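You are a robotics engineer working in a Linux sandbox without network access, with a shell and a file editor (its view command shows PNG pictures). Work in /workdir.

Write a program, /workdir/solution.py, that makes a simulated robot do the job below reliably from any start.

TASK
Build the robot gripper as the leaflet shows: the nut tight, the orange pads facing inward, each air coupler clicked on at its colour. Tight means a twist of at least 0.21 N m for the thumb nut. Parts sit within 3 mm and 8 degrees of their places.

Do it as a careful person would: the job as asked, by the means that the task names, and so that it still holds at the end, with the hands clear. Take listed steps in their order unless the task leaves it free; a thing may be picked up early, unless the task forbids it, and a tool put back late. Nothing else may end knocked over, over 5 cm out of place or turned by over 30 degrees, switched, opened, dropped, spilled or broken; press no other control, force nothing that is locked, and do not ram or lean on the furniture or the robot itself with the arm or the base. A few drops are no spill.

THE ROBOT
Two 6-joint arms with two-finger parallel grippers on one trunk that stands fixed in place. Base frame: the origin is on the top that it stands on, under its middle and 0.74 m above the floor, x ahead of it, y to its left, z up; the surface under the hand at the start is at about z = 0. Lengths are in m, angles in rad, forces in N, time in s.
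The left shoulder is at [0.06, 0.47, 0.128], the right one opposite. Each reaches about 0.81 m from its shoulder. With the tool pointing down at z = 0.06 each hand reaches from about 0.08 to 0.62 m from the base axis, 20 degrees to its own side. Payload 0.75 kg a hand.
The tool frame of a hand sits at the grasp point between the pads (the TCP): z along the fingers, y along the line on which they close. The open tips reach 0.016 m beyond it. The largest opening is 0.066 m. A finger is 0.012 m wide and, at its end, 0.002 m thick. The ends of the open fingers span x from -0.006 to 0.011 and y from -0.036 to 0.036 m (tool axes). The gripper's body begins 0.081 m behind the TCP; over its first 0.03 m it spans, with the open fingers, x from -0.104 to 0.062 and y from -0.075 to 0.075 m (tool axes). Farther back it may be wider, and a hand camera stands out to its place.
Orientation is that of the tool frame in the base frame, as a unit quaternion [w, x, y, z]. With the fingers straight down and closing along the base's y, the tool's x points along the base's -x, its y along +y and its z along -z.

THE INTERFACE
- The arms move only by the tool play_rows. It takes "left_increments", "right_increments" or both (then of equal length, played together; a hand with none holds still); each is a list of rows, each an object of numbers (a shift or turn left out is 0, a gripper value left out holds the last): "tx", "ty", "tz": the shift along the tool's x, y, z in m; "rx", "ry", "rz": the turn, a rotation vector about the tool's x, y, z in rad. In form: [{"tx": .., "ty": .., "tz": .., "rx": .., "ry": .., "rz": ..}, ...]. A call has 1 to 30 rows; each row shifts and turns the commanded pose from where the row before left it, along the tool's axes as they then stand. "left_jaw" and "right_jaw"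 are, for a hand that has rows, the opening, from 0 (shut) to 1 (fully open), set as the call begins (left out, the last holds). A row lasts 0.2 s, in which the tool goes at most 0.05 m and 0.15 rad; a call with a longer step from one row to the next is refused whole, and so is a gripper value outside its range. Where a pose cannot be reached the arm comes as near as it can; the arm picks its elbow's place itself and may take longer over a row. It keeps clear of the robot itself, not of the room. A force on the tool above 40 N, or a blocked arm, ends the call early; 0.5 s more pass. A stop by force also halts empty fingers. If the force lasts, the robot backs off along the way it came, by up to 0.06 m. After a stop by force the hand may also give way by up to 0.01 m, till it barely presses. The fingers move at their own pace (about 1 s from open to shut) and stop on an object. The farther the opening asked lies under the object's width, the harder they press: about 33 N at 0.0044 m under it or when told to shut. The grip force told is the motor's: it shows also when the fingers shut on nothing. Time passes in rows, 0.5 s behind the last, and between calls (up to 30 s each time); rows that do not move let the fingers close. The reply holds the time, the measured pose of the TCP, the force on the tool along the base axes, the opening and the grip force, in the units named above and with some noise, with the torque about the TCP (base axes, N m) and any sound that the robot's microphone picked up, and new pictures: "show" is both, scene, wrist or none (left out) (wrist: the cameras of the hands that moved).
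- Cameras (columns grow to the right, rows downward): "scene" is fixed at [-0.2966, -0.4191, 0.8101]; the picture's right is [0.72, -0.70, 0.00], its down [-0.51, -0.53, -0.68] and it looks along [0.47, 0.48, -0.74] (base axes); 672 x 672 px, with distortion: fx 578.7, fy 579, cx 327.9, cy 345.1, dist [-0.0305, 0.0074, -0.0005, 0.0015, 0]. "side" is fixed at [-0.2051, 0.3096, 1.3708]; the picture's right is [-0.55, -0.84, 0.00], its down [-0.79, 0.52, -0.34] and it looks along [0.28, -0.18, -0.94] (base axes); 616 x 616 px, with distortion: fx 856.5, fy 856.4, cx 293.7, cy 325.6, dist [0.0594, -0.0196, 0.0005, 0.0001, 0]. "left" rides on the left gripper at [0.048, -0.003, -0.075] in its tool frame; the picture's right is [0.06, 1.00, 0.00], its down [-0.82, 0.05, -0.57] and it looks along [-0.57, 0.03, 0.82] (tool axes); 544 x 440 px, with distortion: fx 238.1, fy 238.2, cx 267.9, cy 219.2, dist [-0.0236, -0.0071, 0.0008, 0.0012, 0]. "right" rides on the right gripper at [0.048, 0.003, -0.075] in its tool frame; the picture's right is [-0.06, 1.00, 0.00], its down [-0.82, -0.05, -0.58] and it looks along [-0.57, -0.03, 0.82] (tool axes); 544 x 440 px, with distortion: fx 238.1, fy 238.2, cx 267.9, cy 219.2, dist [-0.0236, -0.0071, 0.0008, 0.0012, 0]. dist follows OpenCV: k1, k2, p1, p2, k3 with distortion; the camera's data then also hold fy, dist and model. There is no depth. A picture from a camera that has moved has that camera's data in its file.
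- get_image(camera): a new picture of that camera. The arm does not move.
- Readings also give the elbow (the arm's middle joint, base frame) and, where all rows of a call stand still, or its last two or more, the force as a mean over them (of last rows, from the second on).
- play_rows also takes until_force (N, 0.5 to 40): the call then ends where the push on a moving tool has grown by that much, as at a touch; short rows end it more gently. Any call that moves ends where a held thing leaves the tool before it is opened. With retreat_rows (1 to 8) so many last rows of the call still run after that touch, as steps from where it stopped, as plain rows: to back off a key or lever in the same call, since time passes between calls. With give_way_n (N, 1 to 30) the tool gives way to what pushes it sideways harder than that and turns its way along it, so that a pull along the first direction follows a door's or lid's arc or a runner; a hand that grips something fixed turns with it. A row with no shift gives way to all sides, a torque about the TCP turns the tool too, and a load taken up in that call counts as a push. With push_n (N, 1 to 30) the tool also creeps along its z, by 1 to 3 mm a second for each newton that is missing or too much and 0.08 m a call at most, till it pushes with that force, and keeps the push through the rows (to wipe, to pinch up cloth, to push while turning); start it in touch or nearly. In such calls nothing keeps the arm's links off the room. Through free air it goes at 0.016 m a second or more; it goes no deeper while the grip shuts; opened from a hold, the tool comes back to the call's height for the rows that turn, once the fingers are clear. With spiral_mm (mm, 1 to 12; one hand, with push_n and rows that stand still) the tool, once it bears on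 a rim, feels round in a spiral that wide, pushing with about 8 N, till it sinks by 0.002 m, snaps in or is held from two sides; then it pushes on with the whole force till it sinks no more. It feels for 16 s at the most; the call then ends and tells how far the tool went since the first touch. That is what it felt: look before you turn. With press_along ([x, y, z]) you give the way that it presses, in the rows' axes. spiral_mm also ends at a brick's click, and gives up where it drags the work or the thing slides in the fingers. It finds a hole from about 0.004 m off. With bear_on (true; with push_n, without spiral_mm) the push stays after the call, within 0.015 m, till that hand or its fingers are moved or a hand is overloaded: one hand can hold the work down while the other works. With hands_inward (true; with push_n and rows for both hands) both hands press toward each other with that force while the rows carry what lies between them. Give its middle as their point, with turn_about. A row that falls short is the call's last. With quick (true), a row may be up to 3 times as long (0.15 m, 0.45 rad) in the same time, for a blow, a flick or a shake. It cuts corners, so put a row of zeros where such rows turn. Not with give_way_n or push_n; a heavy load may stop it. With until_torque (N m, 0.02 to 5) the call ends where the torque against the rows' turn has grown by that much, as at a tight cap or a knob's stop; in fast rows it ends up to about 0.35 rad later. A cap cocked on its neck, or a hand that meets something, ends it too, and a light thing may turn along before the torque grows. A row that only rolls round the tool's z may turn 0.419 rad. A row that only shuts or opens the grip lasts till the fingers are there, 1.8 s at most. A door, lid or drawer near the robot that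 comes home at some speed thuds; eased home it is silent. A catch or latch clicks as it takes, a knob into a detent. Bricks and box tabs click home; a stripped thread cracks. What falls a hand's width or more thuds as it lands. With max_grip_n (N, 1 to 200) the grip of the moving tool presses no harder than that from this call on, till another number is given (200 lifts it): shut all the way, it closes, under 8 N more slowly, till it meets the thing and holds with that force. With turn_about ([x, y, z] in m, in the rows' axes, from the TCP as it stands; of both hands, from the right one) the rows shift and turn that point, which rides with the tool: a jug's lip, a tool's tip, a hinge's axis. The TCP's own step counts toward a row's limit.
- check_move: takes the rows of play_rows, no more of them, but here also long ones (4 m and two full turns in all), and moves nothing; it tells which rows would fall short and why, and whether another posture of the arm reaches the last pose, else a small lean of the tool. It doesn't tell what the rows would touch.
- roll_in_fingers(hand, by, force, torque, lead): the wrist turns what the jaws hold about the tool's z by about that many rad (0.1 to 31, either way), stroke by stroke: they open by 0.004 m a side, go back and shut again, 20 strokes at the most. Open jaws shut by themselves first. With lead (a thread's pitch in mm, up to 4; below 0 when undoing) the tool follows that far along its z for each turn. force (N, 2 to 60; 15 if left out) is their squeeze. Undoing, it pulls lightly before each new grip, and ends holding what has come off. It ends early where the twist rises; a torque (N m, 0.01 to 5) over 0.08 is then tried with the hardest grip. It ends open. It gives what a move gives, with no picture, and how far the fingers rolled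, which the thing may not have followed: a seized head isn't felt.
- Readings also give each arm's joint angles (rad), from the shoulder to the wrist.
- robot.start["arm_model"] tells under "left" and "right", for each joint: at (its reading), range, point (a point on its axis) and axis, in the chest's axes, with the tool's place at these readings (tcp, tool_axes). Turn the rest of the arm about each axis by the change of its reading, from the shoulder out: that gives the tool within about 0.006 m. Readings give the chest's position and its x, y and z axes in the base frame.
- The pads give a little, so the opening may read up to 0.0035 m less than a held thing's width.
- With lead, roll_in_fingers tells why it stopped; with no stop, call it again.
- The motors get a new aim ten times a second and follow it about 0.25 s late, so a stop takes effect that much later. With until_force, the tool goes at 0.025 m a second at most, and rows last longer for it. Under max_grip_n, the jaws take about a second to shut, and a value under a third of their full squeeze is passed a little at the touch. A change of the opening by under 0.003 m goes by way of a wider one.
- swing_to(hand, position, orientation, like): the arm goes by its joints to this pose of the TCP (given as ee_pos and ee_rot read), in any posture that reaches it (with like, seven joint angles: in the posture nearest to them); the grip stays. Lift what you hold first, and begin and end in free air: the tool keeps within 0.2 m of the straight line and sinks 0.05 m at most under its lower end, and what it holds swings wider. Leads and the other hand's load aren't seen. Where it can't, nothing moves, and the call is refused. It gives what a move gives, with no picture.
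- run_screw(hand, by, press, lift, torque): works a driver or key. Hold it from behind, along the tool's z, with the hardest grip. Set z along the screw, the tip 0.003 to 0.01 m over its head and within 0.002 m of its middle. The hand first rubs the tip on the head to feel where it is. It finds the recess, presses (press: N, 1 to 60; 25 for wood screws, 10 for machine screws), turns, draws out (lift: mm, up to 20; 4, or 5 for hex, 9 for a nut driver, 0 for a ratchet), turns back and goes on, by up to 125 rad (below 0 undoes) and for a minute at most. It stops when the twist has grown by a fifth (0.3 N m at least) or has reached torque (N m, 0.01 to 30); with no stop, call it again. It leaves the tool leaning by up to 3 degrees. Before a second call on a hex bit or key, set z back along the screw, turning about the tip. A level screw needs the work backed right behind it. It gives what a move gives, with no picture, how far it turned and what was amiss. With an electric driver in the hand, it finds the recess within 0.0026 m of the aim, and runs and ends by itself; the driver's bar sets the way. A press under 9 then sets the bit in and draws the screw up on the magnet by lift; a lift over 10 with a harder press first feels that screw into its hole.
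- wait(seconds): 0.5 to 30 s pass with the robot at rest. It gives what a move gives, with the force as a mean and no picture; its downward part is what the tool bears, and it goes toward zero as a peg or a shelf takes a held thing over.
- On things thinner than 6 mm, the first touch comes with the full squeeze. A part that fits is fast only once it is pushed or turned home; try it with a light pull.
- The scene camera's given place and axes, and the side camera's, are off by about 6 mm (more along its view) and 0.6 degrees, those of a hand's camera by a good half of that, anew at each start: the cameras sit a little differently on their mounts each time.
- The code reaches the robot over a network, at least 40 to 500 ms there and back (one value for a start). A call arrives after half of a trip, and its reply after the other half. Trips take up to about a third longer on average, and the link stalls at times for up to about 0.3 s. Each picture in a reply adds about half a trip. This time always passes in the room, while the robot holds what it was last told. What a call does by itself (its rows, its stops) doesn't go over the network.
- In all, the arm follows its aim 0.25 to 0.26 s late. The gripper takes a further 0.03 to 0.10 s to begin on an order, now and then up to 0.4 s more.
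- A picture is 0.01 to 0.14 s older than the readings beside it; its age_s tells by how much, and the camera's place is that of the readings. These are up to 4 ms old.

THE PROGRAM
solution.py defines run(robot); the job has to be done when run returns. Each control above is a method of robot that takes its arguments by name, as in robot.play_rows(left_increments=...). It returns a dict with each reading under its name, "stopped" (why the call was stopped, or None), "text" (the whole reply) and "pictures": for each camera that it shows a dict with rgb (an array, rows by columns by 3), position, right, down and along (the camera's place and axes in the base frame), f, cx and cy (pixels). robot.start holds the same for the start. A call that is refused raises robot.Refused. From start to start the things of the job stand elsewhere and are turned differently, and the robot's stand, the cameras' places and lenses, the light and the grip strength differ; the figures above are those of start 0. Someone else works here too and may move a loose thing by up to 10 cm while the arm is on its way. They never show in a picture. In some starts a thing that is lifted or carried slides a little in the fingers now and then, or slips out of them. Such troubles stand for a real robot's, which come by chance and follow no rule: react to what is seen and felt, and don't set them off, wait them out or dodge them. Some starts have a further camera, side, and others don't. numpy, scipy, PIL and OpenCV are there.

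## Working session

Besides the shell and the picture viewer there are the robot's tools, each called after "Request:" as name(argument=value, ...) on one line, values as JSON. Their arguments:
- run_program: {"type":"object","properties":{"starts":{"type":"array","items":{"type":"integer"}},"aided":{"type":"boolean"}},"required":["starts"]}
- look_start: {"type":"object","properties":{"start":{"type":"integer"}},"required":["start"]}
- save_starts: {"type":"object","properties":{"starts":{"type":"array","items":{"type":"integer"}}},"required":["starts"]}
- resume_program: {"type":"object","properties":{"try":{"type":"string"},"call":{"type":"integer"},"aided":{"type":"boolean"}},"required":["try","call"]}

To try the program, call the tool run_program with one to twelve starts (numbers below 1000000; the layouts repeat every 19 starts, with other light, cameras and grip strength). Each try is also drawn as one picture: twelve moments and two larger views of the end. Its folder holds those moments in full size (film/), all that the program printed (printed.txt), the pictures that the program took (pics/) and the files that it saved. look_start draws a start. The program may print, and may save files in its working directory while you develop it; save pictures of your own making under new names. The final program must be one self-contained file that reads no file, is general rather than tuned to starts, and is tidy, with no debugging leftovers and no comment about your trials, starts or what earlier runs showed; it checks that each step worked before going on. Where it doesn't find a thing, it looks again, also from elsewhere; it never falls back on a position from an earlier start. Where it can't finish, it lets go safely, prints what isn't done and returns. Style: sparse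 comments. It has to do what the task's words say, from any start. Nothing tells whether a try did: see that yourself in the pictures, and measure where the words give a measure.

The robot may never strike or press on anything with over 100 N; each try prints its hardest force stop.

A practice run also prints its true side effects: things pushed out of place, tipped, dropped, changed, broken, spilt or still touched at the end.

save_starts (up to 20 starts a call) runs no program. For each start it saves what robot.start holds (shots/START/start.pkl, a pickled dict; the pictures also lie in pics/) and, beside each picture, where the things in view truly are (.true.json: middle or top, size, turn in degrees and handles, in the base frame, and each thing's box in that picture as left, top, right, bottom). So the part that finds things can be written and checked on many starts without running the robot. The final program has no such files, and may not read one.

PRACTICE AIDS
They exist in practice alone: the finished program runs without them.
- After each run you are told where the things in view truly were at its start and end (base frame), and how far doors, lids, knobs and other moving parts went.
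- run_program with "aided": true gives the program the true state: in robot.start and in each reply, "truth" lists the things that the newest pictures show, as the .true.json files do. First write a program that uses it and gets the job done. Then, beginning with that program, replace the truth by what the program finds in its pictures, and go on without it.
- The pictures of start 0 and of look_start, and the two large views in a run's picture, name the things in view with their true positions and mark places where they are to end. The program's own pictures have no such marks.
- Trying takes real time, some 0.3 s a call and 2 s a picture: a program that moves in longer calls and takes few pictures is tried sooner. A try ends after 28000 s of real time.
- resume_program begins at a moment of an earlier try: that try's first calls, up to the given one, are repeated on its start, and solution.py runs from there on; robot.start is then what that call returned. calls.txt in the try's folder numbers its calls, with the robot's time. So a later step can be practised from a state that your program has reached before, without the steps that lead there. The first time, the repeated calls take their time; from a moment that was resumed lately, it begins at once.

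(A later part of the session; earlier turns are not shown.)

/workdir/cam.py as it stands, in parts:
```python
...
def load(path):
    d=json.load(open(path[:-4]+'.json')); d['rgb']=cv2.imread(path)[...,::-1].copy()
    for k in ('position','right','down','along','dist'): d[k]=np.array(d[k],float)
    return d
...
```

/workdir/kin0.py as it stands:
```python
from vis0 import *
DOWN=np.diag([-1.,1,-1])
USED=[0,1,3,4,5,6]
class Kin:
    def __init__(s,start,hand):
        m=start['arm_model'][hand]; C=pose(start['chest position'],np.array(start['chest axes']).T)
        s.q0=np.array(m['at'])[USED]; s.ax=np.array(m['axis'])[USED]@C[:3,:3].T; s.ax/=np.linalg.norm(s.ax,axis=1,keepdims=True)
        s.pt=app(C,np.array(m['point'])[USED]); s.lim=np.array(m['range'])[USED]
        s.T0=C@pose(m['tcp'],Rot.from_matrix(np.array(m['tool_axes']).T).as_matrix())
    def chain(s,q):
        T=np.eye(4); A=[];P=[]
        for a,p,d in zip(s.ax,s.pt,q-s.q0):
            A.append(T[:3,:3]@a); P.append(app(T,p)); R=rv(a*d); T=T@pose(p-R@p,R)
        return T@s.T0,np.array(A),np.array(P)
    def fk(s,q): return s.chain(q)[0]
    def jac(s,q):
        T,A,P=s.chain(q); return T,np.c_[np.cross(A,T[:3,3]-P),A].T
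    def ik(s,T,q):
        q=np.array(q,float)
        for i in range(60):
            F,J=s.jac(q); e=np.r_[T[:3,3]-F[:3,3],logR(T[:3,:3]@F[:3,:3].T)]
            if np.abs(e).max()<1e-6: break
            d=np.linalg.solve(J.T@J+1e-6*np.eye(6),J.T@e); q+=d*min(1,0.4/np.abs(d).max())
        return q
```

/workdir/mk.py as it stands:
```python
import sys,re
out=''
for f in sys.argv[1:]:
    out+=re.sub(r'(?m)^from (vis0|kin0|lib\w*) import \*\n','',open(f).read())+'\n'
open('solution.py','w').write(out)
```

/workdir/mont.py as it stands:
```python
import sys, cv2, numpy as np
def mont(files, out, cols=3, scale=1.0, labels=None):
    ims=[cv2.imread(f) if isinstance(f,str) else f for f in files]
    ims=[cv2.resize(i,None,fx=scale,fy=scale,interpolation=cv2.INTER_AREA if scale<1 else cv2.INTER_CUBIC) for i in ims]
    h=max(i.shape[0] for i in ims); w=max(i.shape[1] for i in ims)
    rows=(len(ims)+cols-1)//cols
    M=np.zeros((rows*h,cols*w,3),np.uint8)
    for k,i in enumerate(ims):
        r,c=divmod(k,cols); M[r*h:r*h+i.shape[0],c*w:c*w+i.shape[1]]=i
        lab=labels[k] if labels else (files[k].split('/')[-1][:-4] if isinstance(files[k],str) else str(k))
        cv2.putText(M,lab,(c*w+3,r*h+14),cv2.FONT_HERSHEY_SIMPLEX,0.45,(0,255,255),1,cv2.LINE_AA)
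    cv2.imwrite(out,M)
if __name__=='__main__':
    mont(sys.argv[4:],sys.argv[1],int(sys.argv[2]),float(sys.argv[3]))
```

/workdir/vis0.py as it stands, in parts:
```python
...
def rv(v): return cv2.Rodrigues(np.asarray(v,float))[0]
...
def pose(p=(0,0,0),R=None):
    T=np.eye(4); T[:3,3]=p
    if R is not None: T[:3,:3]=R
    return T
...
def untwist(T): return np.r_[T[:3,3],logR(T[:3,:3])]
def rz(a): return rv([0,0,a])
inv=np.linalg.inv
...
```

View /workdir/v/a.png

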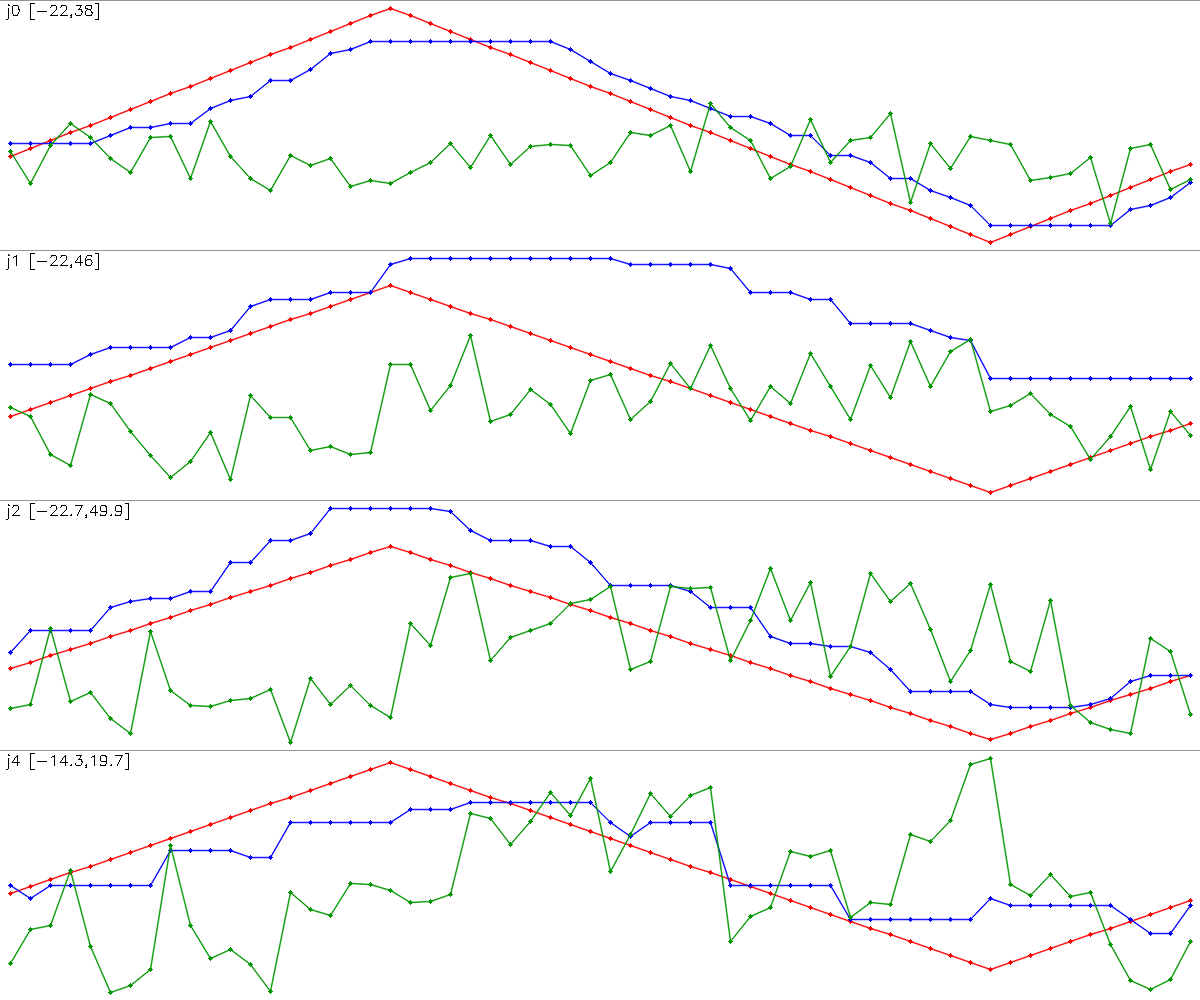

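```bash
cd /workdir; cat > e1.py <<'E'
import pickle,time
np.set_printoptions(suppress=True,linewidth=200)
def R2q(R):
    q=Rot.from_matrix(R).as_quat(); return [float(q[3]),float(q[0]),float(q[1]),float(q[2])]
def run(robot):
    h='left'; K=Kin(robot.start,h); t0=time.time()
    T=pose([0.25,0.1,0.15],DOWN)
    r=robot.swing_to(hand=h,position=list(map(float,T[:3,3])),orientation=R2q(DOWN))
    qc=K.ik(T,np.array(r[h+'_joint angles'])[USED])
    def go(tag,rows):
        r=robot.play_rows(left_increments=rows); q=np.array(r[h+'_joint angles'])[USED]; J=K.jac(q)[1]
        print(f'{tag:10s}',((q-qc)*1e3).round(0),((np.array(r[h+'_ee_pos'])-T[:3,3])*1e3).round(1),(J.T@np.r_[r[h+'_contact_force'],r[h+'_torque']]).round(2))
    for k in range(5):
        go('roll',[{'rz':.02},{'rz':-.02}]); go(' zero',[{}]); go(' tiny',[{'tz':1e-5}])
    for k in range(6): go('roll+0',[{'rz':.02},{'rz':-.02},{},{}])
    for k in range(6): go('roll+t',[{'rz':.02},{'rz':-.02},{'tz':1e-5},{'tz':-1e-5}])
    for k in range(6): go('tinyroll',[{'rz':1e-4}])
    for k in range(8): go('y',[{'ty':.015},{},{'ty':-.015}])
    for k in range(8): go('z',[{'tz':-.015},{},{'tz':.015}])
    print(t0,time.time())
E
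python3 mk.py vis0.py kin0.py e1.py
```

```text
(no output)
```

Request:
run_program(starts=[1,2], aided=true)

```text
start 1: the program ran to its end; ended at 59 s after 50 calls; force stops 0; side effects: none; picture: runs/007_start1/film.png
truly, at the start (base frame, m): gripper body middle [0.294, 0.003, 0.038], turned -89.0 degrees; piston middle [0.505, 0.33, 0.014], turned -111.0 degrees; bronze ring middle [0.176, 0.06, 0.007], turned 107.0 degrees; jaw slide middle [0.339, 0.101, 0.013], turned 163.0 degrees; gripper finger middle [0.319, -0.093, 0.026], turned -121.0 degrees; jaw slide middle [0.38, 0.307, 0.013], turned 21.0 degrees; gripper finger middle [0.408, -0.293, 0.026], turned 120.0 degrees; jaw slide middle [0.193, 0.324, 0.013], turned 60.0 degrees; gripper finger middle [0.191, -0.263, 0.026], turned 87.0 degrees; round cover middle [0.292, 0.195, 0.005], turned 148.0 degrees; jaw sensor middle [0.264, -0.171, 0.021], turned -35.0 degrees; thumb nut middle [0.282, 0.379, 0.009], turned -138.0 degrees; blue air coupler middle [0.395, -0.181, 0.014], turned 149.0 degrees; red air coupler middle [0.291, -0.357, 0.014], turned 160.0 degrees; gripper leaflet middle [0.565, 0.039, 0.133], turned -93.0 degrees
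truly, at the end (base frame, m): gripper body middle [0.294, 0.003, 0.038], turned -89.0 degrees; piston middle [0.505, 0.33, 0.014], turned -111.0 degrees; bronze ring middle [0.176, 0.06, 0.007], turned 107.0 degrees; jaw slide middle [0.339, 0.101, 0.013], turned 163.0 degrees; gripper finger middle [0.319, -0.093, 0.026], turned -121.0 degrees; jaw slide middle [0.38, 0.307, 0.013], turned 21.0 degrees; gripper finger middle [0.408, -0.293, 0.026], turned 120.0 degrees; jaw slide middle [0.193, 0.324, 0.013], turned 60.0 degrees; gripper finger middle [0.191, -0.263, 0.026], turned 87.0 degrees; round cover middle [0.292, 0.195, 0.005], turned 148.0 degrees; jaw sensor middle [0.264, -0.171, 0.021], turned -35.0 degrees; thumb nut middle [0.282, 0.379, 0.009], turned -138.0 degrees; blue air coupler middle [0.395, -0.181, 0.014], turned 149.0 degrees; red air coupler middle [0.291, -0.357, 0.014], turned 160.0 degrees; gripper leaflet middle [0.565, 0.039, 0.133], turned -93.0 degrees
 [-0.42  0.06 -0.22 -0.23 -0.15 -0.02]
roll+t     [-4. 21.  7.  1. -2. -5.] [  0.4   1.4 -10.4] [ 0.08 -0.35 -0.3   0.04 -0.02  0.01]
roll+t     [-3. 19.  7.  1. -2. -9.] [  0.3   1.4 -10.4] [-0.28 -0.17 -0.72 -0.14 -0.46 -0.01]
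roll+t     [-3. 19.  7.  1. -2. -9.] [  0.2   1.5 -10.4] [-0.21 -0.05 -0.85 -0.13 -0.56 -0.03]
tinyroll   [-3. 19.  7.  1. -2. -9.] [  0.2   1.6 -10.4] [ 0.   -0.14 -0.45 -0.03 -0.24 -0.05]
tinyroll   [-3. 19.  9.  1. -2. -9.] [  0.1   1.6 -10.4] [-0.15 -0.07 -0.43 -0.09 -0.25 -0.01]
tinyroll   [-3. 19.  9.  1. -2. -9.] [  0.1   1.6 -10.4] [ 0.02  0.28 -0.1  -0.02 -0.17 -0.01]
tinyroll   [-3. 19.  9.  1. -2. -9.] [  0.    1.6 -10.4] [ 0.11  0.06 -0.07  0.05 -0.07 -0.02]
tinyroll   [-3. 19.  9.  1. -2. -9.] [  0.    1.6 -10.3] [-0.1  -0.13 -0.52 -0.05 -0.3   0.02]
tinyroll   [-3. 19.  9.  1. -2. -9.] [  0.    1.6 -10.3] [-0.22  0.13 -0.68 -0.09 -0.52 -0.01]
y          [ -8.   2.  26.   1.  -6. -12.] [-0.4  6.3 -7.8] [-0.43  0.64  1.69 -0.22  0.89 -0.02]
y          [-10.   3.  25.   1.  -7. -14.] [ 0.7  5.7 -8.4] [-0.33  0.5   1.15 -0.19  0.55 -0.02]
y          [ -8.  -2.  26.   1.  -6. -12.] [-0.6  6.5 -7.1] [ 0.24 -0.    1.07  0.03  0.75 -0.1 ]
y          [ -6.  -0.  26.   1.  -7. -10.] [-0.8  6.  -7.8] [ 0.15  0.59  1.54  0.04  0.8  -0.05]
y          [ -8.   2.  23.   1.  -6. -12.] [ 0.1  5.9 -7.6] [-0.06  0.48  1.11 -0.06  0.54 -0.03]
y          [ -8.   5.  25.   1.  -7. -12.] [-0.1  5.4 -8.4] [-0.13  0.28  1.22 -0.12  0.7  -0.03]
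y          [-10.   2.  26.   1.  -9. -16.] [ 0.7  6.7 -8.4] [-0.06  0.14  0.99 -0.06  0.63 -0.04]
y          [-10.   2.  26.   1.  -7. -16.] [ 0.6  6.5 -8.2] [-0.01  0.1   0.94 -0.05  0.61 -0.07]
z          [ -8.   5.   4.   1.  -2. -12.] [ 1.9  1.9 -2.8] [-0.07 -0.61 -0.35 -0.04  0.1  -0.02]
z          [ -6.   5.   9.   1.  -2. -10.] [ 0.9  2.4 -4.3] [-0.01 -0.38 -0.66 -0.06 -0.28 -0.06]
z          [ -6.   5.   5.   1.  -2. -10.] [ 1.3  1.8 -3.4] [-0.4  -0.46 -0.62 -0.2  -0.2  -0.02]
z          [ -6.   5.   4.   1.  -0. -10.] [ 1.2  1.7 -3.1] [ 0.18 -0.59 -0.44  0.01 -0.03 -0.07]
z          [ -6.   5.   5.   1.  -0. -10.] [ 1.1  1.8 -3.2] [ 0.13 -0.43 -0.6   0.02 -0.18 -0.03]
z          [ -6.   5.   0.   1.   1. -10.] [ 1.3  1.2 -2. ] [ 0.07 -0.32 -0.47  0.02 -0.15 -0.01]
z          [ -4.   5.   2.   1.   1. -10.] [ 0.9  1.3 -2.9] [-0.47 -0.94 -0.74 -0.23 -0.02 -0.01]
z          [ -4.   7.  -2.   1.   1. -10.] [ 1.3  0.8 -2.1] [-0.39 -0.69 -0.54 -0.21 -0.03 -0.04]
1798040970.3607523 1798041021.8245249

start 2: the program ran to its end; ended at 54 s after 50 calls; force stops 0; side effects: none; picture: runs/007_start2/film.png
truly, at the start (base frame, m): gripper body middle [0.14, 0.052, 0.038], turned 19.0 degrees; piston middle [0.111, -0.088, 0.014], turned -66.0 degrees; bronze ring middle [0.324, 0.096, 0.007], turned 105.0 degrees; jaw slide middle [0.262, -0.106, 0.013], turned -31.0 degrees; gripper finger middle [0.216, -0.229, 0.026], turned -20.0 degrees; jaw slide middle [0.372, 0.039, 0.013], turned 111.0 degrees; gripper finger middle [0.249, -0.179, 0.026], turned -136.0 degrees; jaw slide middle [0.291, 0.164, 0.013], turned -146.0 degrees; gripper finger middle [0.363, -0.013, 0.026], turned -45.0 degrees; round cover middle [0.389, 0.408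, 0.005], turned 34.0 degrees; jaw sensor middle [0.378, -0.246, 0.021], turned -5.0 degrees; thumb nut middle [0.51, 0.284, 0.009], turned -49.0 degrees; blue air coupler middle [0.203, -0.168, 0.014], turned 73.0 degrees; red air coupler middle [0.308, -0.295, 0.014], turned -103.0 degrees; gripper leaflet middle [0.528, -0.007, 0.133], turned -90.0 degrees
truly, at the end (base frame, m): gripper body middle [0.14, 0.052, 0.038], turned 19.0 degrees; piston middle [0.111, -0.088, 0.014], turned -66.0 degrees; bronze ring middle [0.324, 0.096, 0.007], turned 105.0 degrees; jaw slide middle [0.262, -0.106, 0.013], turned -31.0 degrees; gripper finger middle [0.216, -0.229, 0.026], turned -20.0 degrees; jaw slide middle [0.372, 0.039, 0.013], turned 111.0 degrees; gripper finger middle [0.249, -0.179, 0.026], turned -136.0 degrees; jaw slide middle [0.291, 0.164, 0.013], turned -146.0 degrees; gripper finger middle [0.363, -0.013, 0.026], turned -45.0 degrees; round cover middle [0.389, 0.408, 0.005], turned 34.0 degrees; jaw sensor middle [0.378, -0.246, 0.021], turned -5.0 degrees; thumb nut middle [0.51, 0.284, 0.009], turned -49.0 degrees; blue air coupler middle [0.203, -0.168, 0.014], turned 73.0 degrees; red air coupler middle [0.308, -0.295, 0.014], turned -103.0 degrees; gripper leaflet middle [0.528, -0.007, 0.133], turned -90.0 degrees
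04 -0.09  0.19 -0.06  0.19 -0.06]
roll+t     [-2. 14.  6. -1.  2. -7.] [-0.1  2.2 -7.4] [-0.12  0.14  0.46 -0.09  0.22 -0.04]
roll+t     [-2. 14.  6. -1.  4. -7.] [-0.1  2.8 -7.6] [-0.17  0.28  0.64 -0.08  0.27 -0.01]
roll+t     [-2. 14.  6. -1. -3. -3.] [ 0.5  1.2 -7.5] [ 0.06 -0.16 -0.31 -0.03 -0.18 -0.06]
roll+t     [-2. 14.  6. -1. -3. -9.] [ 0.4  1.3 -7.6] [ 0.17 -0.16 -0.4  -0.01 -0.19 -0.07]
tinyroll   [-2. 14.  6. -1. -3. -9.] [ 0.4  1.3 -7.7] [ 0.02 -0.35 -0.34 -0.01 -0.08  0.  ]
tinyroll   [-2. 14.  6. -1. -3. -9.] [ 0.4  1.3 -7.7] [ 0.35 -0.54 -0.41  0.12 -0.05 -0.05]
tinyroll   [-2. 14.  6. -1. -3. -9.] [ 0.3  1.3 -7.7] [ 0.27  0.2  -0.04  0.1  -0.18 -0.01]
tinyroll   [-2. 14.  6. -1. -3. -9.] [ 0.3  1.3 -7.7] [ 0.01  0.08 -0.02 -0.04 -0.06 -0.05]
tinyroll   [-2. 14.  8. -1. -3. -9.] [ 0.2  1.3 -7.7] [ 0.05 -0.07 -0.27 -0.01 -0.19 -0.03]
tinyroll   [-2. 14.  8. -1. -3. -9.] [ 0.2  1.3 -7.8] [-0.12 -0.07  0.04 -0.11  0.05 -0.05]
y          [ -7.   3.  22.  -1.  -6. -10.] [ 0.7  5.9 -7.8] [-0.5  -0.09  0.74 -0.28  0.58 -0.04]
y          [ -9.   5.  18.  -1.  -5. -12.] [ 1.7  5.4 -7.8] [-0.71  0.38  1.15 -0.38  0.62 -0.04]
y          [ -7.   7.  15.  -1.  -3. -10.] [ 1.2  4.6 -7.5] [-0.35  0.08  0.85 -0.22  0.57 -0.04]
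y          [ -9.   5.  15.  -1.  -1. -10.] [ 1.3  4.9 -6.6] [ 0.28  0.29  1.07  0.09  0.57 -0.05]
y          [-7.  2. 24. -1. -5. -9.] [ 0.1  6.  -7.3] [ 0.37 -0.09  0.69  0.14  0.51 -0.04]
y          [ -9.   3.  18.  -1.  -3. -10.] [ 1.   5.7 -7. ] [-0.    0.29  0.88 -0.01  0.49 -0.02]
y          [ -7.   3.  17.  -1.  -3. -10.] [ 1.1  5.3 -6.8] [-0.26  0.    0.94 -0.17  0.66 -0.06]
y          [-5.  7. 13. -1. -1. -7.] [ 0.4  3.9 -7. ] [-0.04  0.32  1.19 -0.08  0.66 -0.02]
z          [-3.  9.  1. -1.  2. -7.] [ 1.3  1.6 -4.2] [ 0.04 -0.72 -0.38 -0.04  0.12 -0.04]
z          [-3.  9.  8. -1.  1. -7.] [ 0.6  2.6 -5.7] [ 0.18 -0.26 -0.77  0.05 -0.39 -0.04]
z          [-3.  9.  4. -1.  1. -7.] [ 0.8  2.  -4.9] [-0.24 -0.03 -0.52 -0.08 -0.35  0.03]
z          [-3.  9. -1. -1.  1. -7.] [ 1.4  1.  -3.5] [-0.21 -0.11 -0.02 -0.11  0.06 -0.01]
z          [-3.  9. -1. -1.  2. -7.] [ 1.3  1.  -3.1] [-0.03 -0.68 -0.8   0.01 -0.2   0.02]
z          [-3.  9.  6. -1.  1. -7.] [ 0.6  2.2 -5.2] [ 0.28 -0.33 -0.55  0.16 -0.18 -0.01]
z          [-3.  9.  4. -1.  1. -7.] [ 0.6  2.  -4.8] [-0.08 -0.14 -0.62 -0.03 -0.35 -0.02]
z          [-3.  9.  4. -1.  2. -7.] [ 0.4  2.3 -5. ] [-0.31 -0.19 -0.51 -0.16 -0.24  0.  ]
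1798040969.6868176 1798041019.9945393
```

```bash
cd /workdir; cat runs/007_start1/printed.txt; tail -1 runs/008_start2/printed.txt
```

```text
roll       [ -6.  26.   5.   1.   1. -10.] [  1.    2.  -11.7] [-0.11  0.2  -0.18 -0.06 -0.28 -0.03]
 zero      [-6. 24.  5.  1.  1. -9.] [  1.    2.  -11.6] [-0.03  0.34 -0.17 -0.07 -0.34 -0.04]
 tiny      [-6. 24.  5.  1.  1. -9.] [  0.9   1.9 -11.5] [ 0.02 -0.04 -0.38 -0.03 -0.27 -0.07]
roll       [-6. 24.  7.  1.  3. -9.] [  0.5   2.7 -12. ] [-0.07  0.43  0.41 -0.06  0.03  0.01]
 zero      [-6. 24.  7.  1.  3. -9.] [  0.4   2.7 -11.9] [ 0.09  0.69  0.35  0.02 -0.11  0.01]
 tiny      [-6. 24.  7.  1.  3. -9.] [  0.4   2.6 -11.8] [ 0.13  0.36  0.18  0.03 -0.06 -0.04]
roll       [-6. 24.  7.  1.  1. -9.] [  0.7   2.2 -11.7] [-0.23  0.11 -0.52 -0.14 -0.4  -0.03]
 zero      [-4. 24.  7.  1.  1. -9.] [  0.6   2.2 -11.6] [-0.15  0.12 -0.49 -0.08 -0.38 -0.04]
 tiny      [-4. 24.  7.  1. -4. -9.] [  1.    1.5 -11.6] [-0.18 -0.02 -0.82 -0.13 -0.56 -0.03]
roll       [-4. 23.  7.  1. -0. -9.] [  0.7   1.9 -11.5] [ 0.08 -0.17 -0.59  0.1  -0.39  0.04]
 zero      [-4. 23.  7.  1. -0. -9.] [  0.7   1.9 -11.4] [ 0.21  0.21 -0.37  0.03 -0.42 -0.05]
 tiny      [-4. 23.  7.  1. -0. -9.] [  0.6   1.9 -11.4] [-0.08 -0.07 -0.43 -0.05 -0.31 -0.01]
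roll       [-4. 23.  7.  1. -0. -9.] [  0.5   2.  -11.3] [-0.22 -0.44 -0.28 -0.13 -0.03  0.  ]
 zero      [-4. 23.  7.  1. -0. -9.] [  0.5   2.  -11.2] [-0.08  0.06 -0.15 -0.04 -0.17 -0.01]
 tiny      [-4. 23.  7.  1. -0. -9.] [  0.5   2.  -11.1] [-0.06  0.27  0.19 -0.04 -0.01  0.  ]
roll+0     [-4. 23.  7.  1.  1. -9.] [  0.2   2.  -11. ] [ 0.29  0.45 -0.05  0.11 -0.32 -0.02]
roll+0     [-4. 23.  7.  1.  1. -9.] [  0.1   2.2 -10.8] [ 0.19 -0.    0.09  0.06  0.03  0.01]
roll+0     [-4. 23.  7.  1.  3. -9.] [  0.    2.2 -10.7] [-0.03 -0.07 -0.23 -0.07 -0.16 -0.02]
roll+0     [-4. 21.  7.  1.  3. -9.] [ -0.1   2.2 -10.6] [-0.18  0.19 -0.18 -0.11 -0.25  0.  ]
roll+0     [-4. 21.  5.  1.  3. -9.] [  0.    2.3 -10.6] [-0.29  0.29 -0.15 -0.16 -0.27  0.  ]
roll+0     [-4. 21.  5.  1.  3. -9.] [  0.    2.3 -10.5] [-0.01  0.06 -0.28  0.03 -0.26  0.02]
roll+t     [ -4.  21.   5.   1.   5. -10.] [ -0.1   2.4 -10.4] [ 0.1   0.14  0.09  0.01 -0.03 -0.01]
roll+t     [-4. 21.  5.  1. -2. -5.] [  0.5   1.3 -10.5] [-0.06  0.2  -0.71 -0.06 -0.59 -0.02]
roll+t     [ -4.  21.   7.   1.  -2. -10.] [  0.4   1.4 -10.5] [-0.42  0.06 -0.22 -0.23 -0.15 -0.02]
roll+t     [-4. 21.  7.  1. -2. -5.] [  0.4   1.4 -10.4] [ 0.08 -0.35 -0.3   0.04 -0.02  0.01]
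roll+t     [-3. 19.  7.  1. -2. -9.] [  0.3   1.4 -10.4] [-0.28 -0.17 -0.72 -0.14 -0.46 -0.01]
roll+t     [-3. 19.  7.  1. -2. -9.] [  0.2   1.5 -10.4] [-0.21 -0.05 -0.85 -0.13 -0.56 -0.03]
tinyroll   [-3. 19.  7.  1. -2. -9.] [  0.2   1.6 -10.4] [ 0.   -0.14 -0.45 -0.03 -0.24 -0.05]
tinyroll   [-3. 19.  9.  1. -2. -9.] [  0.1   1.6 -10.4] [-0.15 -0.07 -0.43 -0.09 -0.25 -0.01]
tinyroll   [-3. 19.  9.  1. -2. -9.] [  0.1   1.6 -10.4] [ 0.02  0.28 -0.1  -0.02 -0.17 -0.01]
tinyroll   [-3. 19.  9.  1. -2. -9.] [  0.    1.6 -10.4] [ 0.11  0.06 -0.07  0.05 -0.07 -0.02]
tinyroll   [-3. 19.  9.  1. -2. -9.] [  0.    1.6 -10.3] [-0.1  -0.13 -0.52 -0.05 -0.3   0.02]
tinyroll   [-3. 19.  9.  1. -2. -9.] [  0.    1.6 -10.3] [-0.22  0.13 -0.68 -0.09 -0.52 -0.01]
y          [ -8.   2.  26.   1.  -6. -12.] [-0.4  6.3 -7.8] [-0.43  0.64  1.69 -0.22  0.89 -0.02]
y          [-10.   3.  25.   1.  -7. -14.] [ 0.7  5.7 -8.4] [-0.33  0.5   1.15 -0.19  0.55 -0.02]
y          [ -8.  -2.  26.   1.  -6. -12.] [-0.6  6.5 -7.1] [ 0.24 -0.    1.07  0.03  0.75 -0.1 ]
y          [ -6.  -0.  26.   1.  -7. -10.] [-0.8  6.  -7.8] [ 0.15  0.59  1.54  0.04  0.8  -0.05]
y          [ -8.   2.  23.   1.  -6. -12.] [ 0.1  5.9 -7.6] [-0.06  0.48  1.11 -0.06  0.54 -0.03]
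y          [ -8.   5.  25.   1.  -7. -12.] [-0.1  5.4 -8.4] [-0.13  0.28  1.22 -0.12  0.7  -0.03]
y          [-10.   2.  26.   1.  -9. -16.] [ 0.7  6.7 -8.4] [-0.06  0.14  0.99 -0.06  0.63 -0.04]
y          [-10.   2.  26.   1.  -7. -16.] [ 0.6  6.5 -8.2] [-0.01  0.1   0.94 -0.05  0.61 -0.07]
z          [ -8.   5.   4.   1.  -2. -12.] [ 1.9  1.9 -2.8] [-0.07 -0.61 -0.35 -0.04  0.1  -0.02]
z          [ -6.   5.   9.   1.  -2. -10.] [ 0.9  2.4 -4.3] [-0.01 -0.38 -0.66 -0.06 -0.28 -0.06]
z          [ -6.   5.   5.   1.  -2. -10.] [ 1.3  1.8 -3.4] [-0.4  -0.46 -0.62 -0.2  -0.2  -0.02]
z          [ -6.   5.   4.   1.  -0. -10.] [ 1.2  1.7 -3.1] [ 0.18 -0.59 -0.44  0.01 -0.03 -0.07]
z          [ -6.   5.   5.   1.  -0. -10.] [ 1.1  1.8 -3.2] [ 0.13 -0.43 -0.6   0.02 -0.18 -0.03]
z          [ -6.   5.   0.   1.   1. -10.] [ 1.3  1.2 -2. ] [ 0.07 -0.32 -0.47  0.02 -0.15 -0.01]
z          [ -4.   5.   2.   1.   1. -10.] [ 0.9  1.3 -2.9] [-0.47 -0.94 -0.74 -0.23 -0.02 -0.01]
z          [ -4.   7.  -2.   1.   1. -10.] [ 1.3  0.8 -2.1] [-0.39 -0.69 -0.54 -0.21 -0.03 -0.04]
1798040970.3607523 1798041021.8245249tail: cannot open 'runs/008_start2/printed.txt' for reading: No such file or directory
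```

```bash
cd /workdir; python3 - <<'E'
from mont import *
import pickle
ims=[];labs=[]
for i in range(19):
    s=pickle.load(open(f'shots/{i}/start.pkl','rb'))
    for h in ('left','right'):
        p=s['pictures'][h]
        if i<6: print(i,h,p['rgb'].shape,p['f'],p['cx'],p['cy'],p['dist'],s[h+'_ee_pos'])
        if h==('left','right')[i%2] or i==18: ims.append(p['rgb'][110:260,140:400,::-1]); labs.append(f'{i}{h}')
mont(ims,'v/a.png',4,1.8,labs)
E
```

```text
0 left (440, 544, 3) 238.1 267.9 219.2 [-0.0236 -0.0071  0.0008  0.0012  0.    ] [0.3492, 0.0482, 0.2257]
0 right (440, 544, 3) 238.1 267.9 219.2 [-0.0236 -0.0071  0.0008  0.0012  0.    ] [0.3193, -0.2703, 0.2754]
1 left (440, 544, 3) 238.1 267.9 219.2 [-0.0236 -0.0071  0.0008  0.0012  0.    ] [0.3311, 0.1227, 0.2261]
1 right (440, 544, 3) 238.1 267.9 219.2 [-0.0236 -0.0071  0.0008  0.0012  0.    ] [0.3165, -0.1558, 0.2678]
2 left (440, 544, 3) 238.1 267.9 219.2 [-0.0236 -0.0071  0.0008  0.0012  0.    ] [0.3066, 0.1777, 0.2815]
2 right (440, 544, 3) 238.1 267.9 219.2 [-0.0236 -0.0071  0.0008  0.0012  0.    ] [0.3172, -0.1544, 0.2541]
3 left (440, 544, 3) 238.1 267.9 219.2 [-0.0236 -0.0071  0.0008  0.0012  0.    ] [0.3313, 0.1226, 0.2271]
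3 right (440, 544, 3) 238.1 267.9 219.2 [-0.0236 -0.0071  0.0008  0.0012  0.    ] [0.3593, -0.2114, 0.2283]
4 left (440, 544, 3) 238.1 267.9 219.2 [-0.0236 -0.0071  0.0008  0.0012  0.    ] [0.3613, 0.2091, 0.2279]
4 right (440, 544, 3) 238.1 267.9 219.2 [-0.0236 -0.0071  0.0008  0.0012  0.    ] [0.2843, -0.0388, 0.2578]
5 left (440, 544, 3) 238.1 267.9 219.2 [-0.0236 -0.0071  0.0008  0.0012  0.    ] [0.3406, 0.2426, 0.2618]
5 right (440, 544, 3) 238.1 267.9 219.2 [-0.0236 -0.0071  0.0008  0.0012  0.    ] [0.3444, -0.0686, 0.2263]
```

View /workdir/v/a.png

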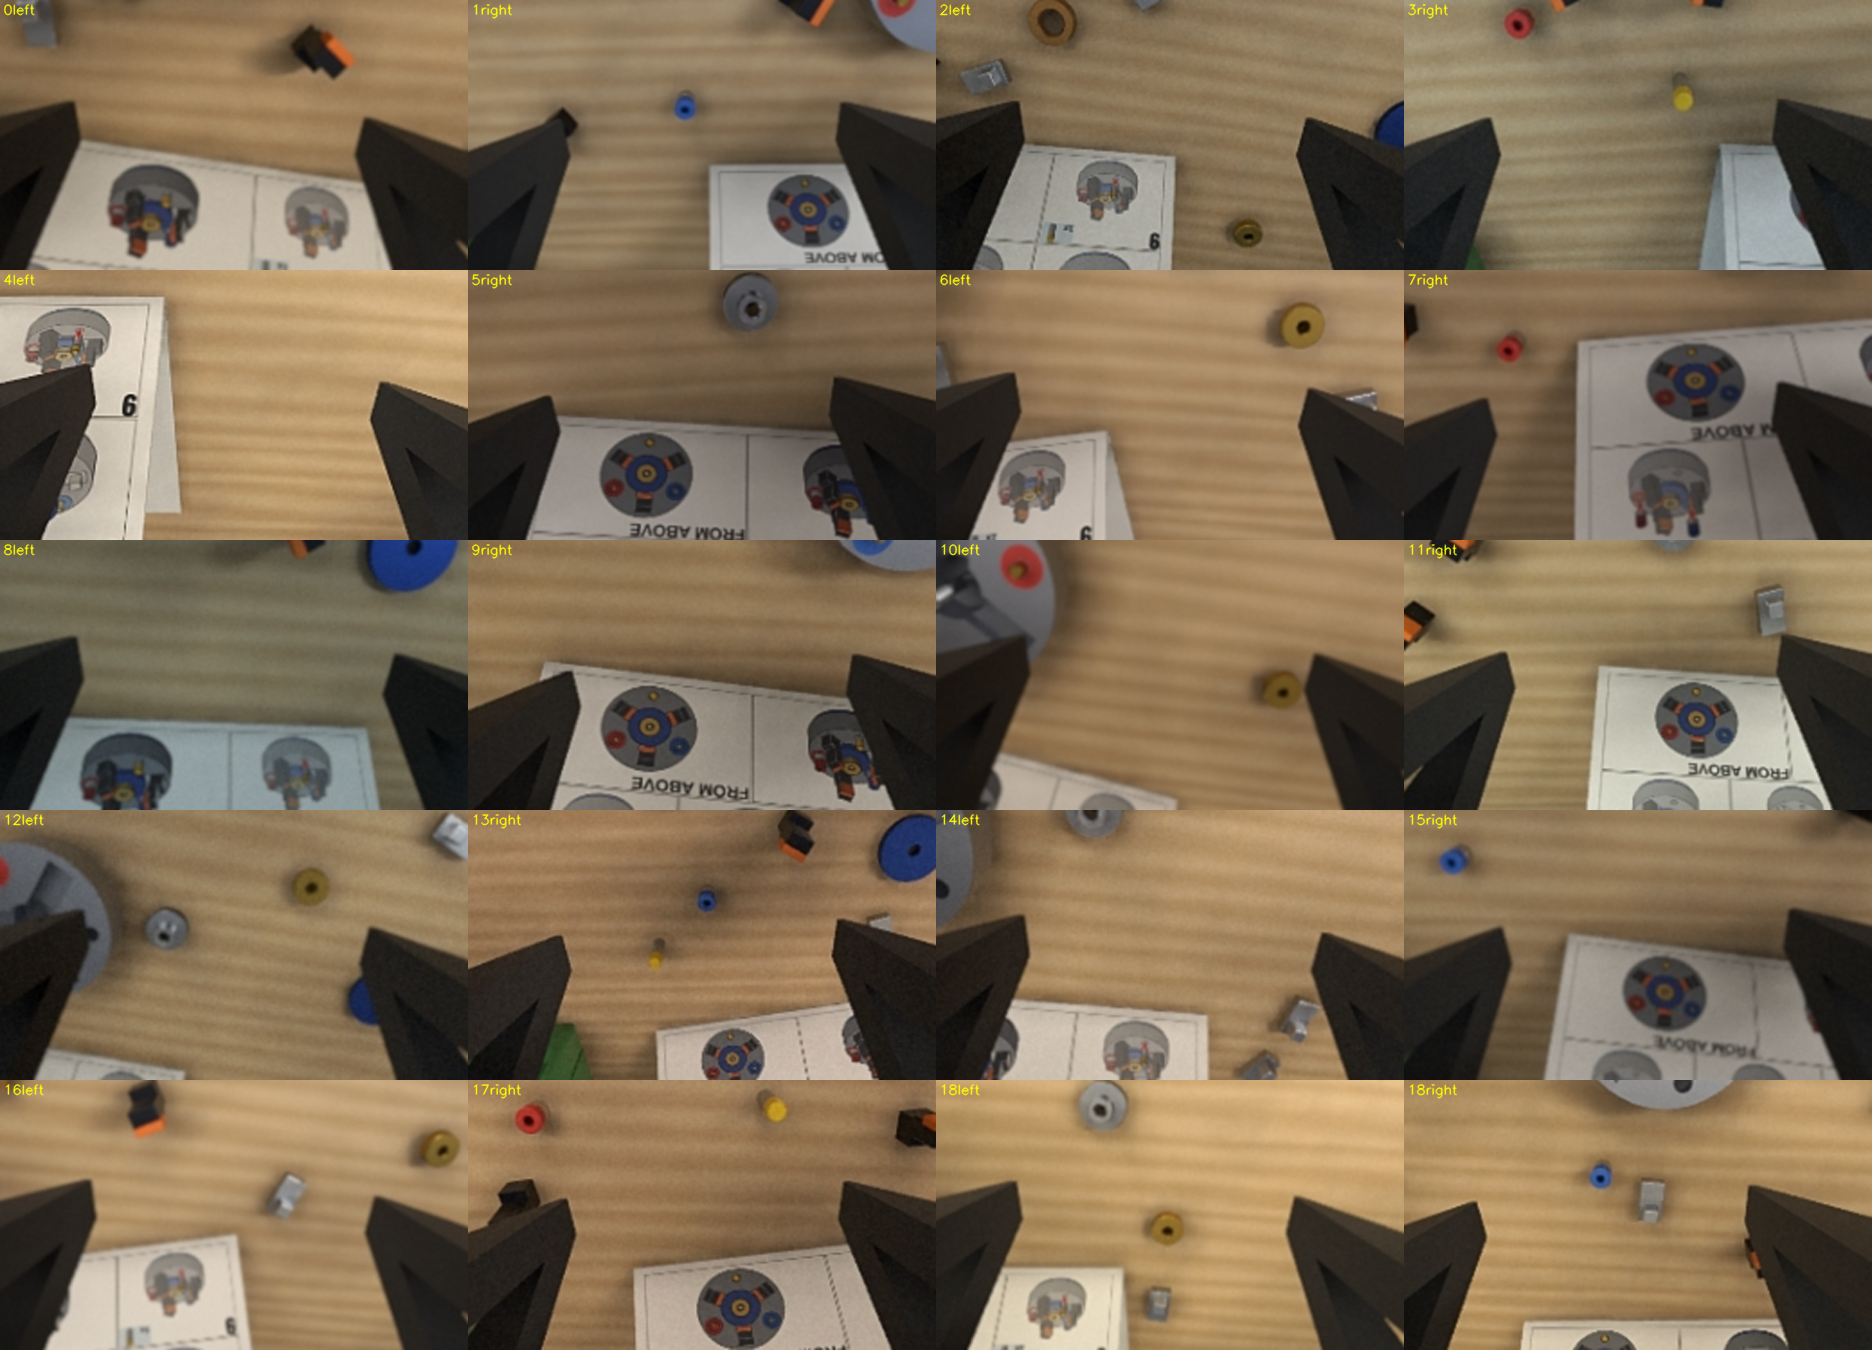

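```bash
cd /workdir; cat > logw.py <<'E'
import pickle as _pk, time as _tm, cv2 as _cv
class Logged:
    """Development wrapper: records every call and reply."""
    def __init__(s,robot): s._r=robot; s.start=robot.start; s.Refused=robot.Refused; s.log=[('start',{},s._slim(robot.start))]; s.t0=_tm.time()
    def _slim(s,r):
        r=dict(r); r['pictures']={k:dict(p,rgb=_cv.imencode('.png',p['rgb'])[1]) for k,p in r.get('pictures',{}).items()}; return r
    def note(s,tag,**k): s.log.append(('note',dict(k,tag=tag),{}))
    def save(s): _pk.dump(s.log,open('log.pkl','wb')); print('real s',round(_tm.time()-s.t0))
    def __getattr__(s,name):
        f=getattr(s._r,name)
        def g(**k):
            r=f(**k); s.log.append((name,k,s._slim(r))); return r
        return g
E
cat > rlog.py <<'E'
import pickle, cv2
def load(run):
    L=pickle.load(open(f'/workdir/runs/{run}/log.pkl','rb'))
    for n,k,r in L:
        for p in r.get('pictures',{}).values(): p['rgb']=cv2.imdecode(p['rgb'],1)
    return L
E
cat > e1.py <<'E'
def R2q(R):
    q=Rot.from_matrix(R).as_quat(); return [float(q[3]),float(q[0]),float(q[1]),float(q[2])]
def row(A,B):
    x=untwist(inv(A)@B); return dict(zip(('tx','ty','tz','rx','ry','rz'),map(float,x)))
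def run(robot):
    robot=Logged(robot); s=robot.start; rng=np.random.default_rng(1)
    Ks={h:Kin(s,h) for h in ('left','right')}; th=s['truth']
    leaf=[t for t in th if 'leaflet' in t['name']][0]['centre'][0]-0.1
    def park(h): robot.swing_to(hand=h,position=[0.25,0.42 if h=='left' else -0.42,0.25],orientation=R2q(DOWN))
    def shot(h,T,tag,jaw=None):
        try: robot.swing_to(hand=h,position=[float(v) for v in T[:3,3]],orientation=R2q(T[:3,:3]))
        except robot.Refused as e: print(tag,'refused'); return
        robot.note(tag,hand=h,T=T)
        robot.play_rows(**{h+'_increments':[{}],'show':'wrist'})
    park('left'); park('right'); robot.get_image(camera='scene'); robot.get_image(camera='side')
    b=np.array(th[0]['centre'])*[1,1,0]
    for h,sg in (('left',1),('right',-1)):
        sh=np.array([0.06,0.47*sg,0])
        def frame(c,yaw,lean=0,roll=0):
            az=np.arctan2(*(c-sh)[1::-1]); return rz(az+np.radians(yaw))@rv([np.radians(roll),np.radians(-lean),0])@DOWN
        for yaw,lean,roll,z in ((0,10,0,.16),(0,30,0,.12),(-60,10,15,.13),(-120,0,15,.13),(60,10,-15,.13),(120,0,-15,.13),(0,0,0,.12)):
            R=frame(b,yaw,lean,roll); shot(h,pose(b+[0,0,z]-R[:,0]*0.025-R[:,2]*[.07,.07,0],R),'body')
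        for jaw in (0.6,0.3,0.0,1.0):
            robot.note('jaw',hand=h); robot.play_rows(**{h+'_increments':[{}]*5,h+'_jaw':jaw,'show':'wrist'})
        for t in th[1:14]:
            c=np.array(t['centre'])
            if c[1]*sg<0.0 or np.linalg.norm((c-sh)[:2])>0.57: continue
            far=c[0]>leaf-0.13
            yaw=rng.uniform(-100,100) if not far else -sg*rng.uniform(60,120)
            R=frame(c,yaw); shot(h,pose(c*[1,1,0]+[0,0,0.10],R),t['name'])
            if not far and np.linalg.norm((c-sh)[:2])>0.36:
                R=frame(c,0,35); shot(h,pose(c*[1,1,0]+[0,0,0.10]-R[:,2]*[.03,.03,0],R@rv([0,0.0,0])),t['name']+' side')
        for p in ([.25,.25*sg,.25],[.32,.1*sg,.22],[.15,.15*sg,.25]):
            shot(h,pose(p,frame(np.array(p),rng.uniform(-90,90))),'high')
        park(h)
    robot.save()
E
python3 mk.py vis0.py kin0.py logw.py e1.py
```

```text
(no output)
```

Request:
run_program(starts=[2,11,13,4], aided=true)

```text
start 2: the program ran to its end; ended at 122 s after 86 calls; force stops 0; side effects: none; picture: runs/008_start2/film.png
truly, at the start (base frame, m): gripper body middle [0.14, 0.052, 0.038], turned 19.0 degrees; piston middle [0.111, -0.088, 0.014], turned -66.0 degrees; bronze ring middle [0.324, 0.096, 0.007], turned 105.0 degrees; jaw slide middle [0.262, -0.106, 0.013], turned -31.0 degrees; gripper finger middle [0.216, -0.229, 0.026], turned -20.0 degrees; jaw slide middle [0.372, 0.039, 0.013], turned 111.0 degrees; gripper finger middle [0.249, -0.179, 0.026], turned -136.0 degrees; jaw slide middle [0.291, 0.164, 0.013], turned -146.0 degrees; gripper finger middle [0.363, -0.013, 0.026], turned -45.0 degrees; round cover middle [0.389, 0.408, 0.005], turned 34.0 degrees; jaw sensor middle [0.378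, -0.246, 0.021], turned -5.0 degrees; thumb nut middle [0.51, 0.284, 0.009], turned -49.0 degrees; blue air coupler middle [0.203, -0.168, 0.014], turned 73.0 degrees; red air coupler middle [0.308, -0.295, 0.014], turned -103.0 degrees; gripper leaflet middle [0.528, -0.007, 0.133], turned -90.0 degrees
truly, at the end (base frame, m): gripper body middle [0.14, 0.052, 0.038], turned 19.0 degrees; piston middle [0.111, -0.088, 0.014], turned -66.0 degrees; bronze ring middle [0.324, 0.096, 0.007], turned 105.0 degrees; jaw slide middle [0.262, -0.106, 0.013], turned -31.0 degrees; gripper finger middle [0.216, -0.229, 0.026], turned -20.0 degrees; jaw slide middle [0.372, 0.039, 0.013], turned 111.0 degrees; gripper finger middle [0.249, -0.179, 0.026], turned -136.0 degrees; jaw slide middle [0.291, 0.164, 0.013], turned -146.0 degrees; gripper finger middle [0.363, -0.013, 0.026], turned -45.0 degrees; round cover middle [0.389, 0.408, 0.005], turned 34.0 degrees; jaw sensor middle [0.378, -0.246, 0.021], turned -5.0 degrees; thumb nut middle [0.51, 0.284, 0.009], turned -49.0 degrees; blue air coupler middle [0.203, -0.168, 0.014], turned 73.0 degrees; red air coupler middle [0.308, -0.295, 0.014], turned -103.0 degrees; parts bin middle [0.585, -0.52, 0.063], turned -90.0 degrees; carton of clamps middle [0.54, 0.68, 0.055], turned -90.0 degrees
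real s 152

start 11: the program ran to its end; ended at 138 s after 84 calls; force stops 0; side effects: none; picture: runs/008_start11/film.png
truly, at the start (base frame, m): gripper body middle [0.183, -0.026, 0.038], turned 140.0 degrees; piston middle [0.336, -0.09, 0.014], turned -148.0 degrees; bronze ring middle [0.354, 0.448, 0.007], turned 50.0 degrees; jaw slide middle [0.255, 0.172, 0.013], turned -57.0 degrees; gripper finger middle [0.393, -0.296, 0.026], turned -43.0 degrees; jaw slide middle [0.404, -0.014, 0.013], turned -168.0 degrees; gripper finger middle [0.334, -0.238, 0.026], turned -41.0 degrees; jaw slide middle [0.129, 0.291, 0.013], turned 114.0 degrees; gripper finger middle [0.325, 0.104, 0.026], turned 91.0 degrees; round cover middle [0.264, 0.347, 0.005], turned -157.0 degrees; jaw sensor middle [0.247, -0.358, 0.021], turned 10.0 degrees; thumb nut middle [0.276, 0.105, 0.009], turned -155.0 degrees; blue air coupler middle [0.096, -0.153, 0.014], turned 171.0 degrees; red air coupler middle [0.222, -0.25, 0.014], turned -35.0 degrees; gripper leaflet middle [0.569, 0.041, 0.133], turned -97.0 degrees
truly, at the end (base frame, m): gripper body middle [0.183, -0.026, 0.038], turned 140.0 degrees; piston middle [0.336, -0.09, 0.014], turned -148.0 degrees; bronze ring middle [0.354, 0.448, 0.007], turned 50.0 degrees; jaw slide middle [0.255, 0.172, 0.013], turned -57.0 degrees; gripper finger middle [0.393, -0.296, 0.026], turned -43.0 degrees; jaw slide middle [0.404, -0.014, 0.013], turned -168.0 degrees; gripper finger middle [0.334, -0.238, 0.026], turned -41.0 degrees; jaw slide middle [0.129, 0.291, 0.013], turned 114.0 degrees; gripper finger middle [0.325, 0.104, 0.026], turned 91.0 degrees; round cover middle [0.264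, 0.347, 0.005], turned -157.0 degrees; jaw sensor middle [0.247, -0.358, 0.021], turned 10.0 degrees; thumb nut middle [0.276, 0.105, 0.009], turned -155.0 degrees; blue air coupler middle [0.096, -0.153, 0.014], turned 171.0 degrees; red air coupler middle [0.222, -0.25, 0.014], turned -35.0 degrees; parts bin middle [0.585, -0.47, 0.063], turned -90.0 degrees
real s 164

start 13: the program ran to its end; ended at 133 s after 90 calls; force stops 0; side effects: none; picture: runs/008_start13/film.png
truly, at the start (base frame, m): gripper body middle [0.181, -0.066, 0.038], turned 100.0 degrees; piston middle [0.38, 0.213, 0.014], turned -13.0 degrees; bronze ring middle [0.19, 0.178, 0.007], turned 174.0 degrees; jaw slide middle [0.425, -0.069, 0.013], turned 14.0 degrees; gripper finger middle [0.273, -0.223, 0.026], turned 149.0 degrees; jaw slide middle [0.461, 0.413, 0.013], turned -104.0 degrees; gripper finger middle [0.321, -0.157, 0.026], turned 147.0 degrees; jaw slide middle [0.351, 0.027, 0.013], turned -71.0 degrees; gripper finger middle [0.166, 0.093, 0.026], turned 46.0 degrees; round cover middle [0.347, -0.054, 0.005], turned 84.0 degrees; jaw sensor middle [0.425, -0.285, 0.021], turned 38.0 degrees; thumb nut middle [0.248, 0.354, 0.009], turned -106.0 degrees; blue air coupler middle [0.375, -0.233, 0.014], turned -85.0 degrees; red air coupler middle [0.181, -0.262, 0.014], turned -8.0 degrees; gripper leaflet middle [0.605, -0.083, 0.133], turned -83.0 degrees
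truly, at the end (base frame, m): gripper body middle [0.181, -0.066, 0.038], turned 100.0 degrees; piston middle [0.38, 0.213, 0.014], turned -13.0 degrees; bronze ring middle [0.19, 0.178, 0.007], turned 174.0 degrees; jaw slide middle [0.425, -0.069, 0.013], turned 14.0 degrees; gripper finger middle [0.273, -0.223, 0.026], turned 149.0 degrees; jaw slide middle [0.461, 0.413, 0.013], turned -104.0 degrees; gripper finger middle [0.321, -0.157, 0.026], turned 147.0 degrees; jaw slide middle [0.351, 0.027, 0.013], turned -71.0 degrees; gripper finger middle [0.166, 0.093, 0.026], turned 46.0 degrees; round cover middle [0.347, -0.054, 0.005], turned 84.0 degrees; jaw sensor middle [0.425, -0.285, 0.021], turned 38.0 degrees; thumb nut middle [0.248, 0.354, 0.009], turned -106.0 degrees; blue air coupler middle [0.375, -0.233, 0.014], turned -85.0 degrees; red air coupler middle [0.181, -0.262, 0.014], turned -8.0 degrees; parts bin middle [0.635, -0.47, 0.063], turned -90.0 degrees
real s 161

start 4: the program ran to its end; ended at 117 s after 80 calls; force stops 0; side effects: none; picture: runs/008_start4/film.png
truly, at the start (base frame, m): gripper body middle [0.16, 0.063, 0.038], turned -72.0 degrees; piston middle [0.308, 0.213, 0.014], turned 109.0 degrees; bronze ring middle [0.071, -0.129, 0.007], turned 23.0 degrees; jaw slide middle [0.306, 0.037, 0.013], turned -159.0 degrees; gripper finger middle [0.301, -0.033, 0.026], turned 99.0 degrees; jaw slide middle [0.311, 0.087, 0.013], turned -16.0 degrees; gripper finger middle [0.344, -0.028, 0.026], turned 175.0 degrees; jaw slide middle [0.216, 0.248, 0.013], turned -161.0 degrees; gripper finger middle [0.269, -0.118, 0.026], turned 90.0 degrees; round cover middle [0.275, 0.381, 0.005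], turned -57.0 degrees; jaw sensor middle [0.335, -0.116, 0.021], turned 134.0 degrees; thumb nut middle [0.218, 0.189, 0.009], turned -82.0 degrees; blue air coupler middle [0.263, -0.195, 0.014], turned -1.0 degrees; red air coupler middle [0.167, -0.228, 0.014], turned 130.0 degrees; gripper leaflet middle [0.479, -0.048, 0.133], turned -91.0 degrees
truly, at the end (base frame, m): gripper body middle [0.16, 0.063, 0.038], turned -72.0 degrees; piston middle [0.308, 0.213, 0.014], turned 109.0 degrees; bronze ring middle [0.071, -0.129, 0.007], turned 23.0 degrees; jaw slide middle [0.306, 0.037, 0.013], turned -159.0 degrees; gripper finger middle [0.301, -0.033, 0.026], turned 99.0 degrees; jaw slide middle [0.311, 0.087, 0.013], turned -16.0 degrees; gripper finger middle [0.344, -0.028, 0.026], turned 175.0 degrees; jaw slide middle [0.216, 0.248, 0.013], turned -161.0 degrees; gripper finger middle [0.269, -0.118, 0.026], turned 90.0 degrees; round cover middle [0.275, 0.381, 0.005], turned -57.0 degrees; jaw sensor middle [0.335, -0.116, 0.021], turned 134.0 degrees; thumb nut middle [0.218, 0.189, 0.009], turned -82.0 degrees; blue air coupler middle [0.263, -0.195, 0.014], turned -1.0 degrees; red air coupler middle [0.167, -0.228, 0.014], turned 130.0 degrees; parts bin middle [0.585, -0.47, 0.063], turned -90.0 degrees
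real s 150
```

```bash
cd /workdir; ls runs
```

```text
002_start3
003_start7
004_start7
005_start7
006_start1
007_start1
007_start2
008_start11
008_start13
008_start2
008_start4
```

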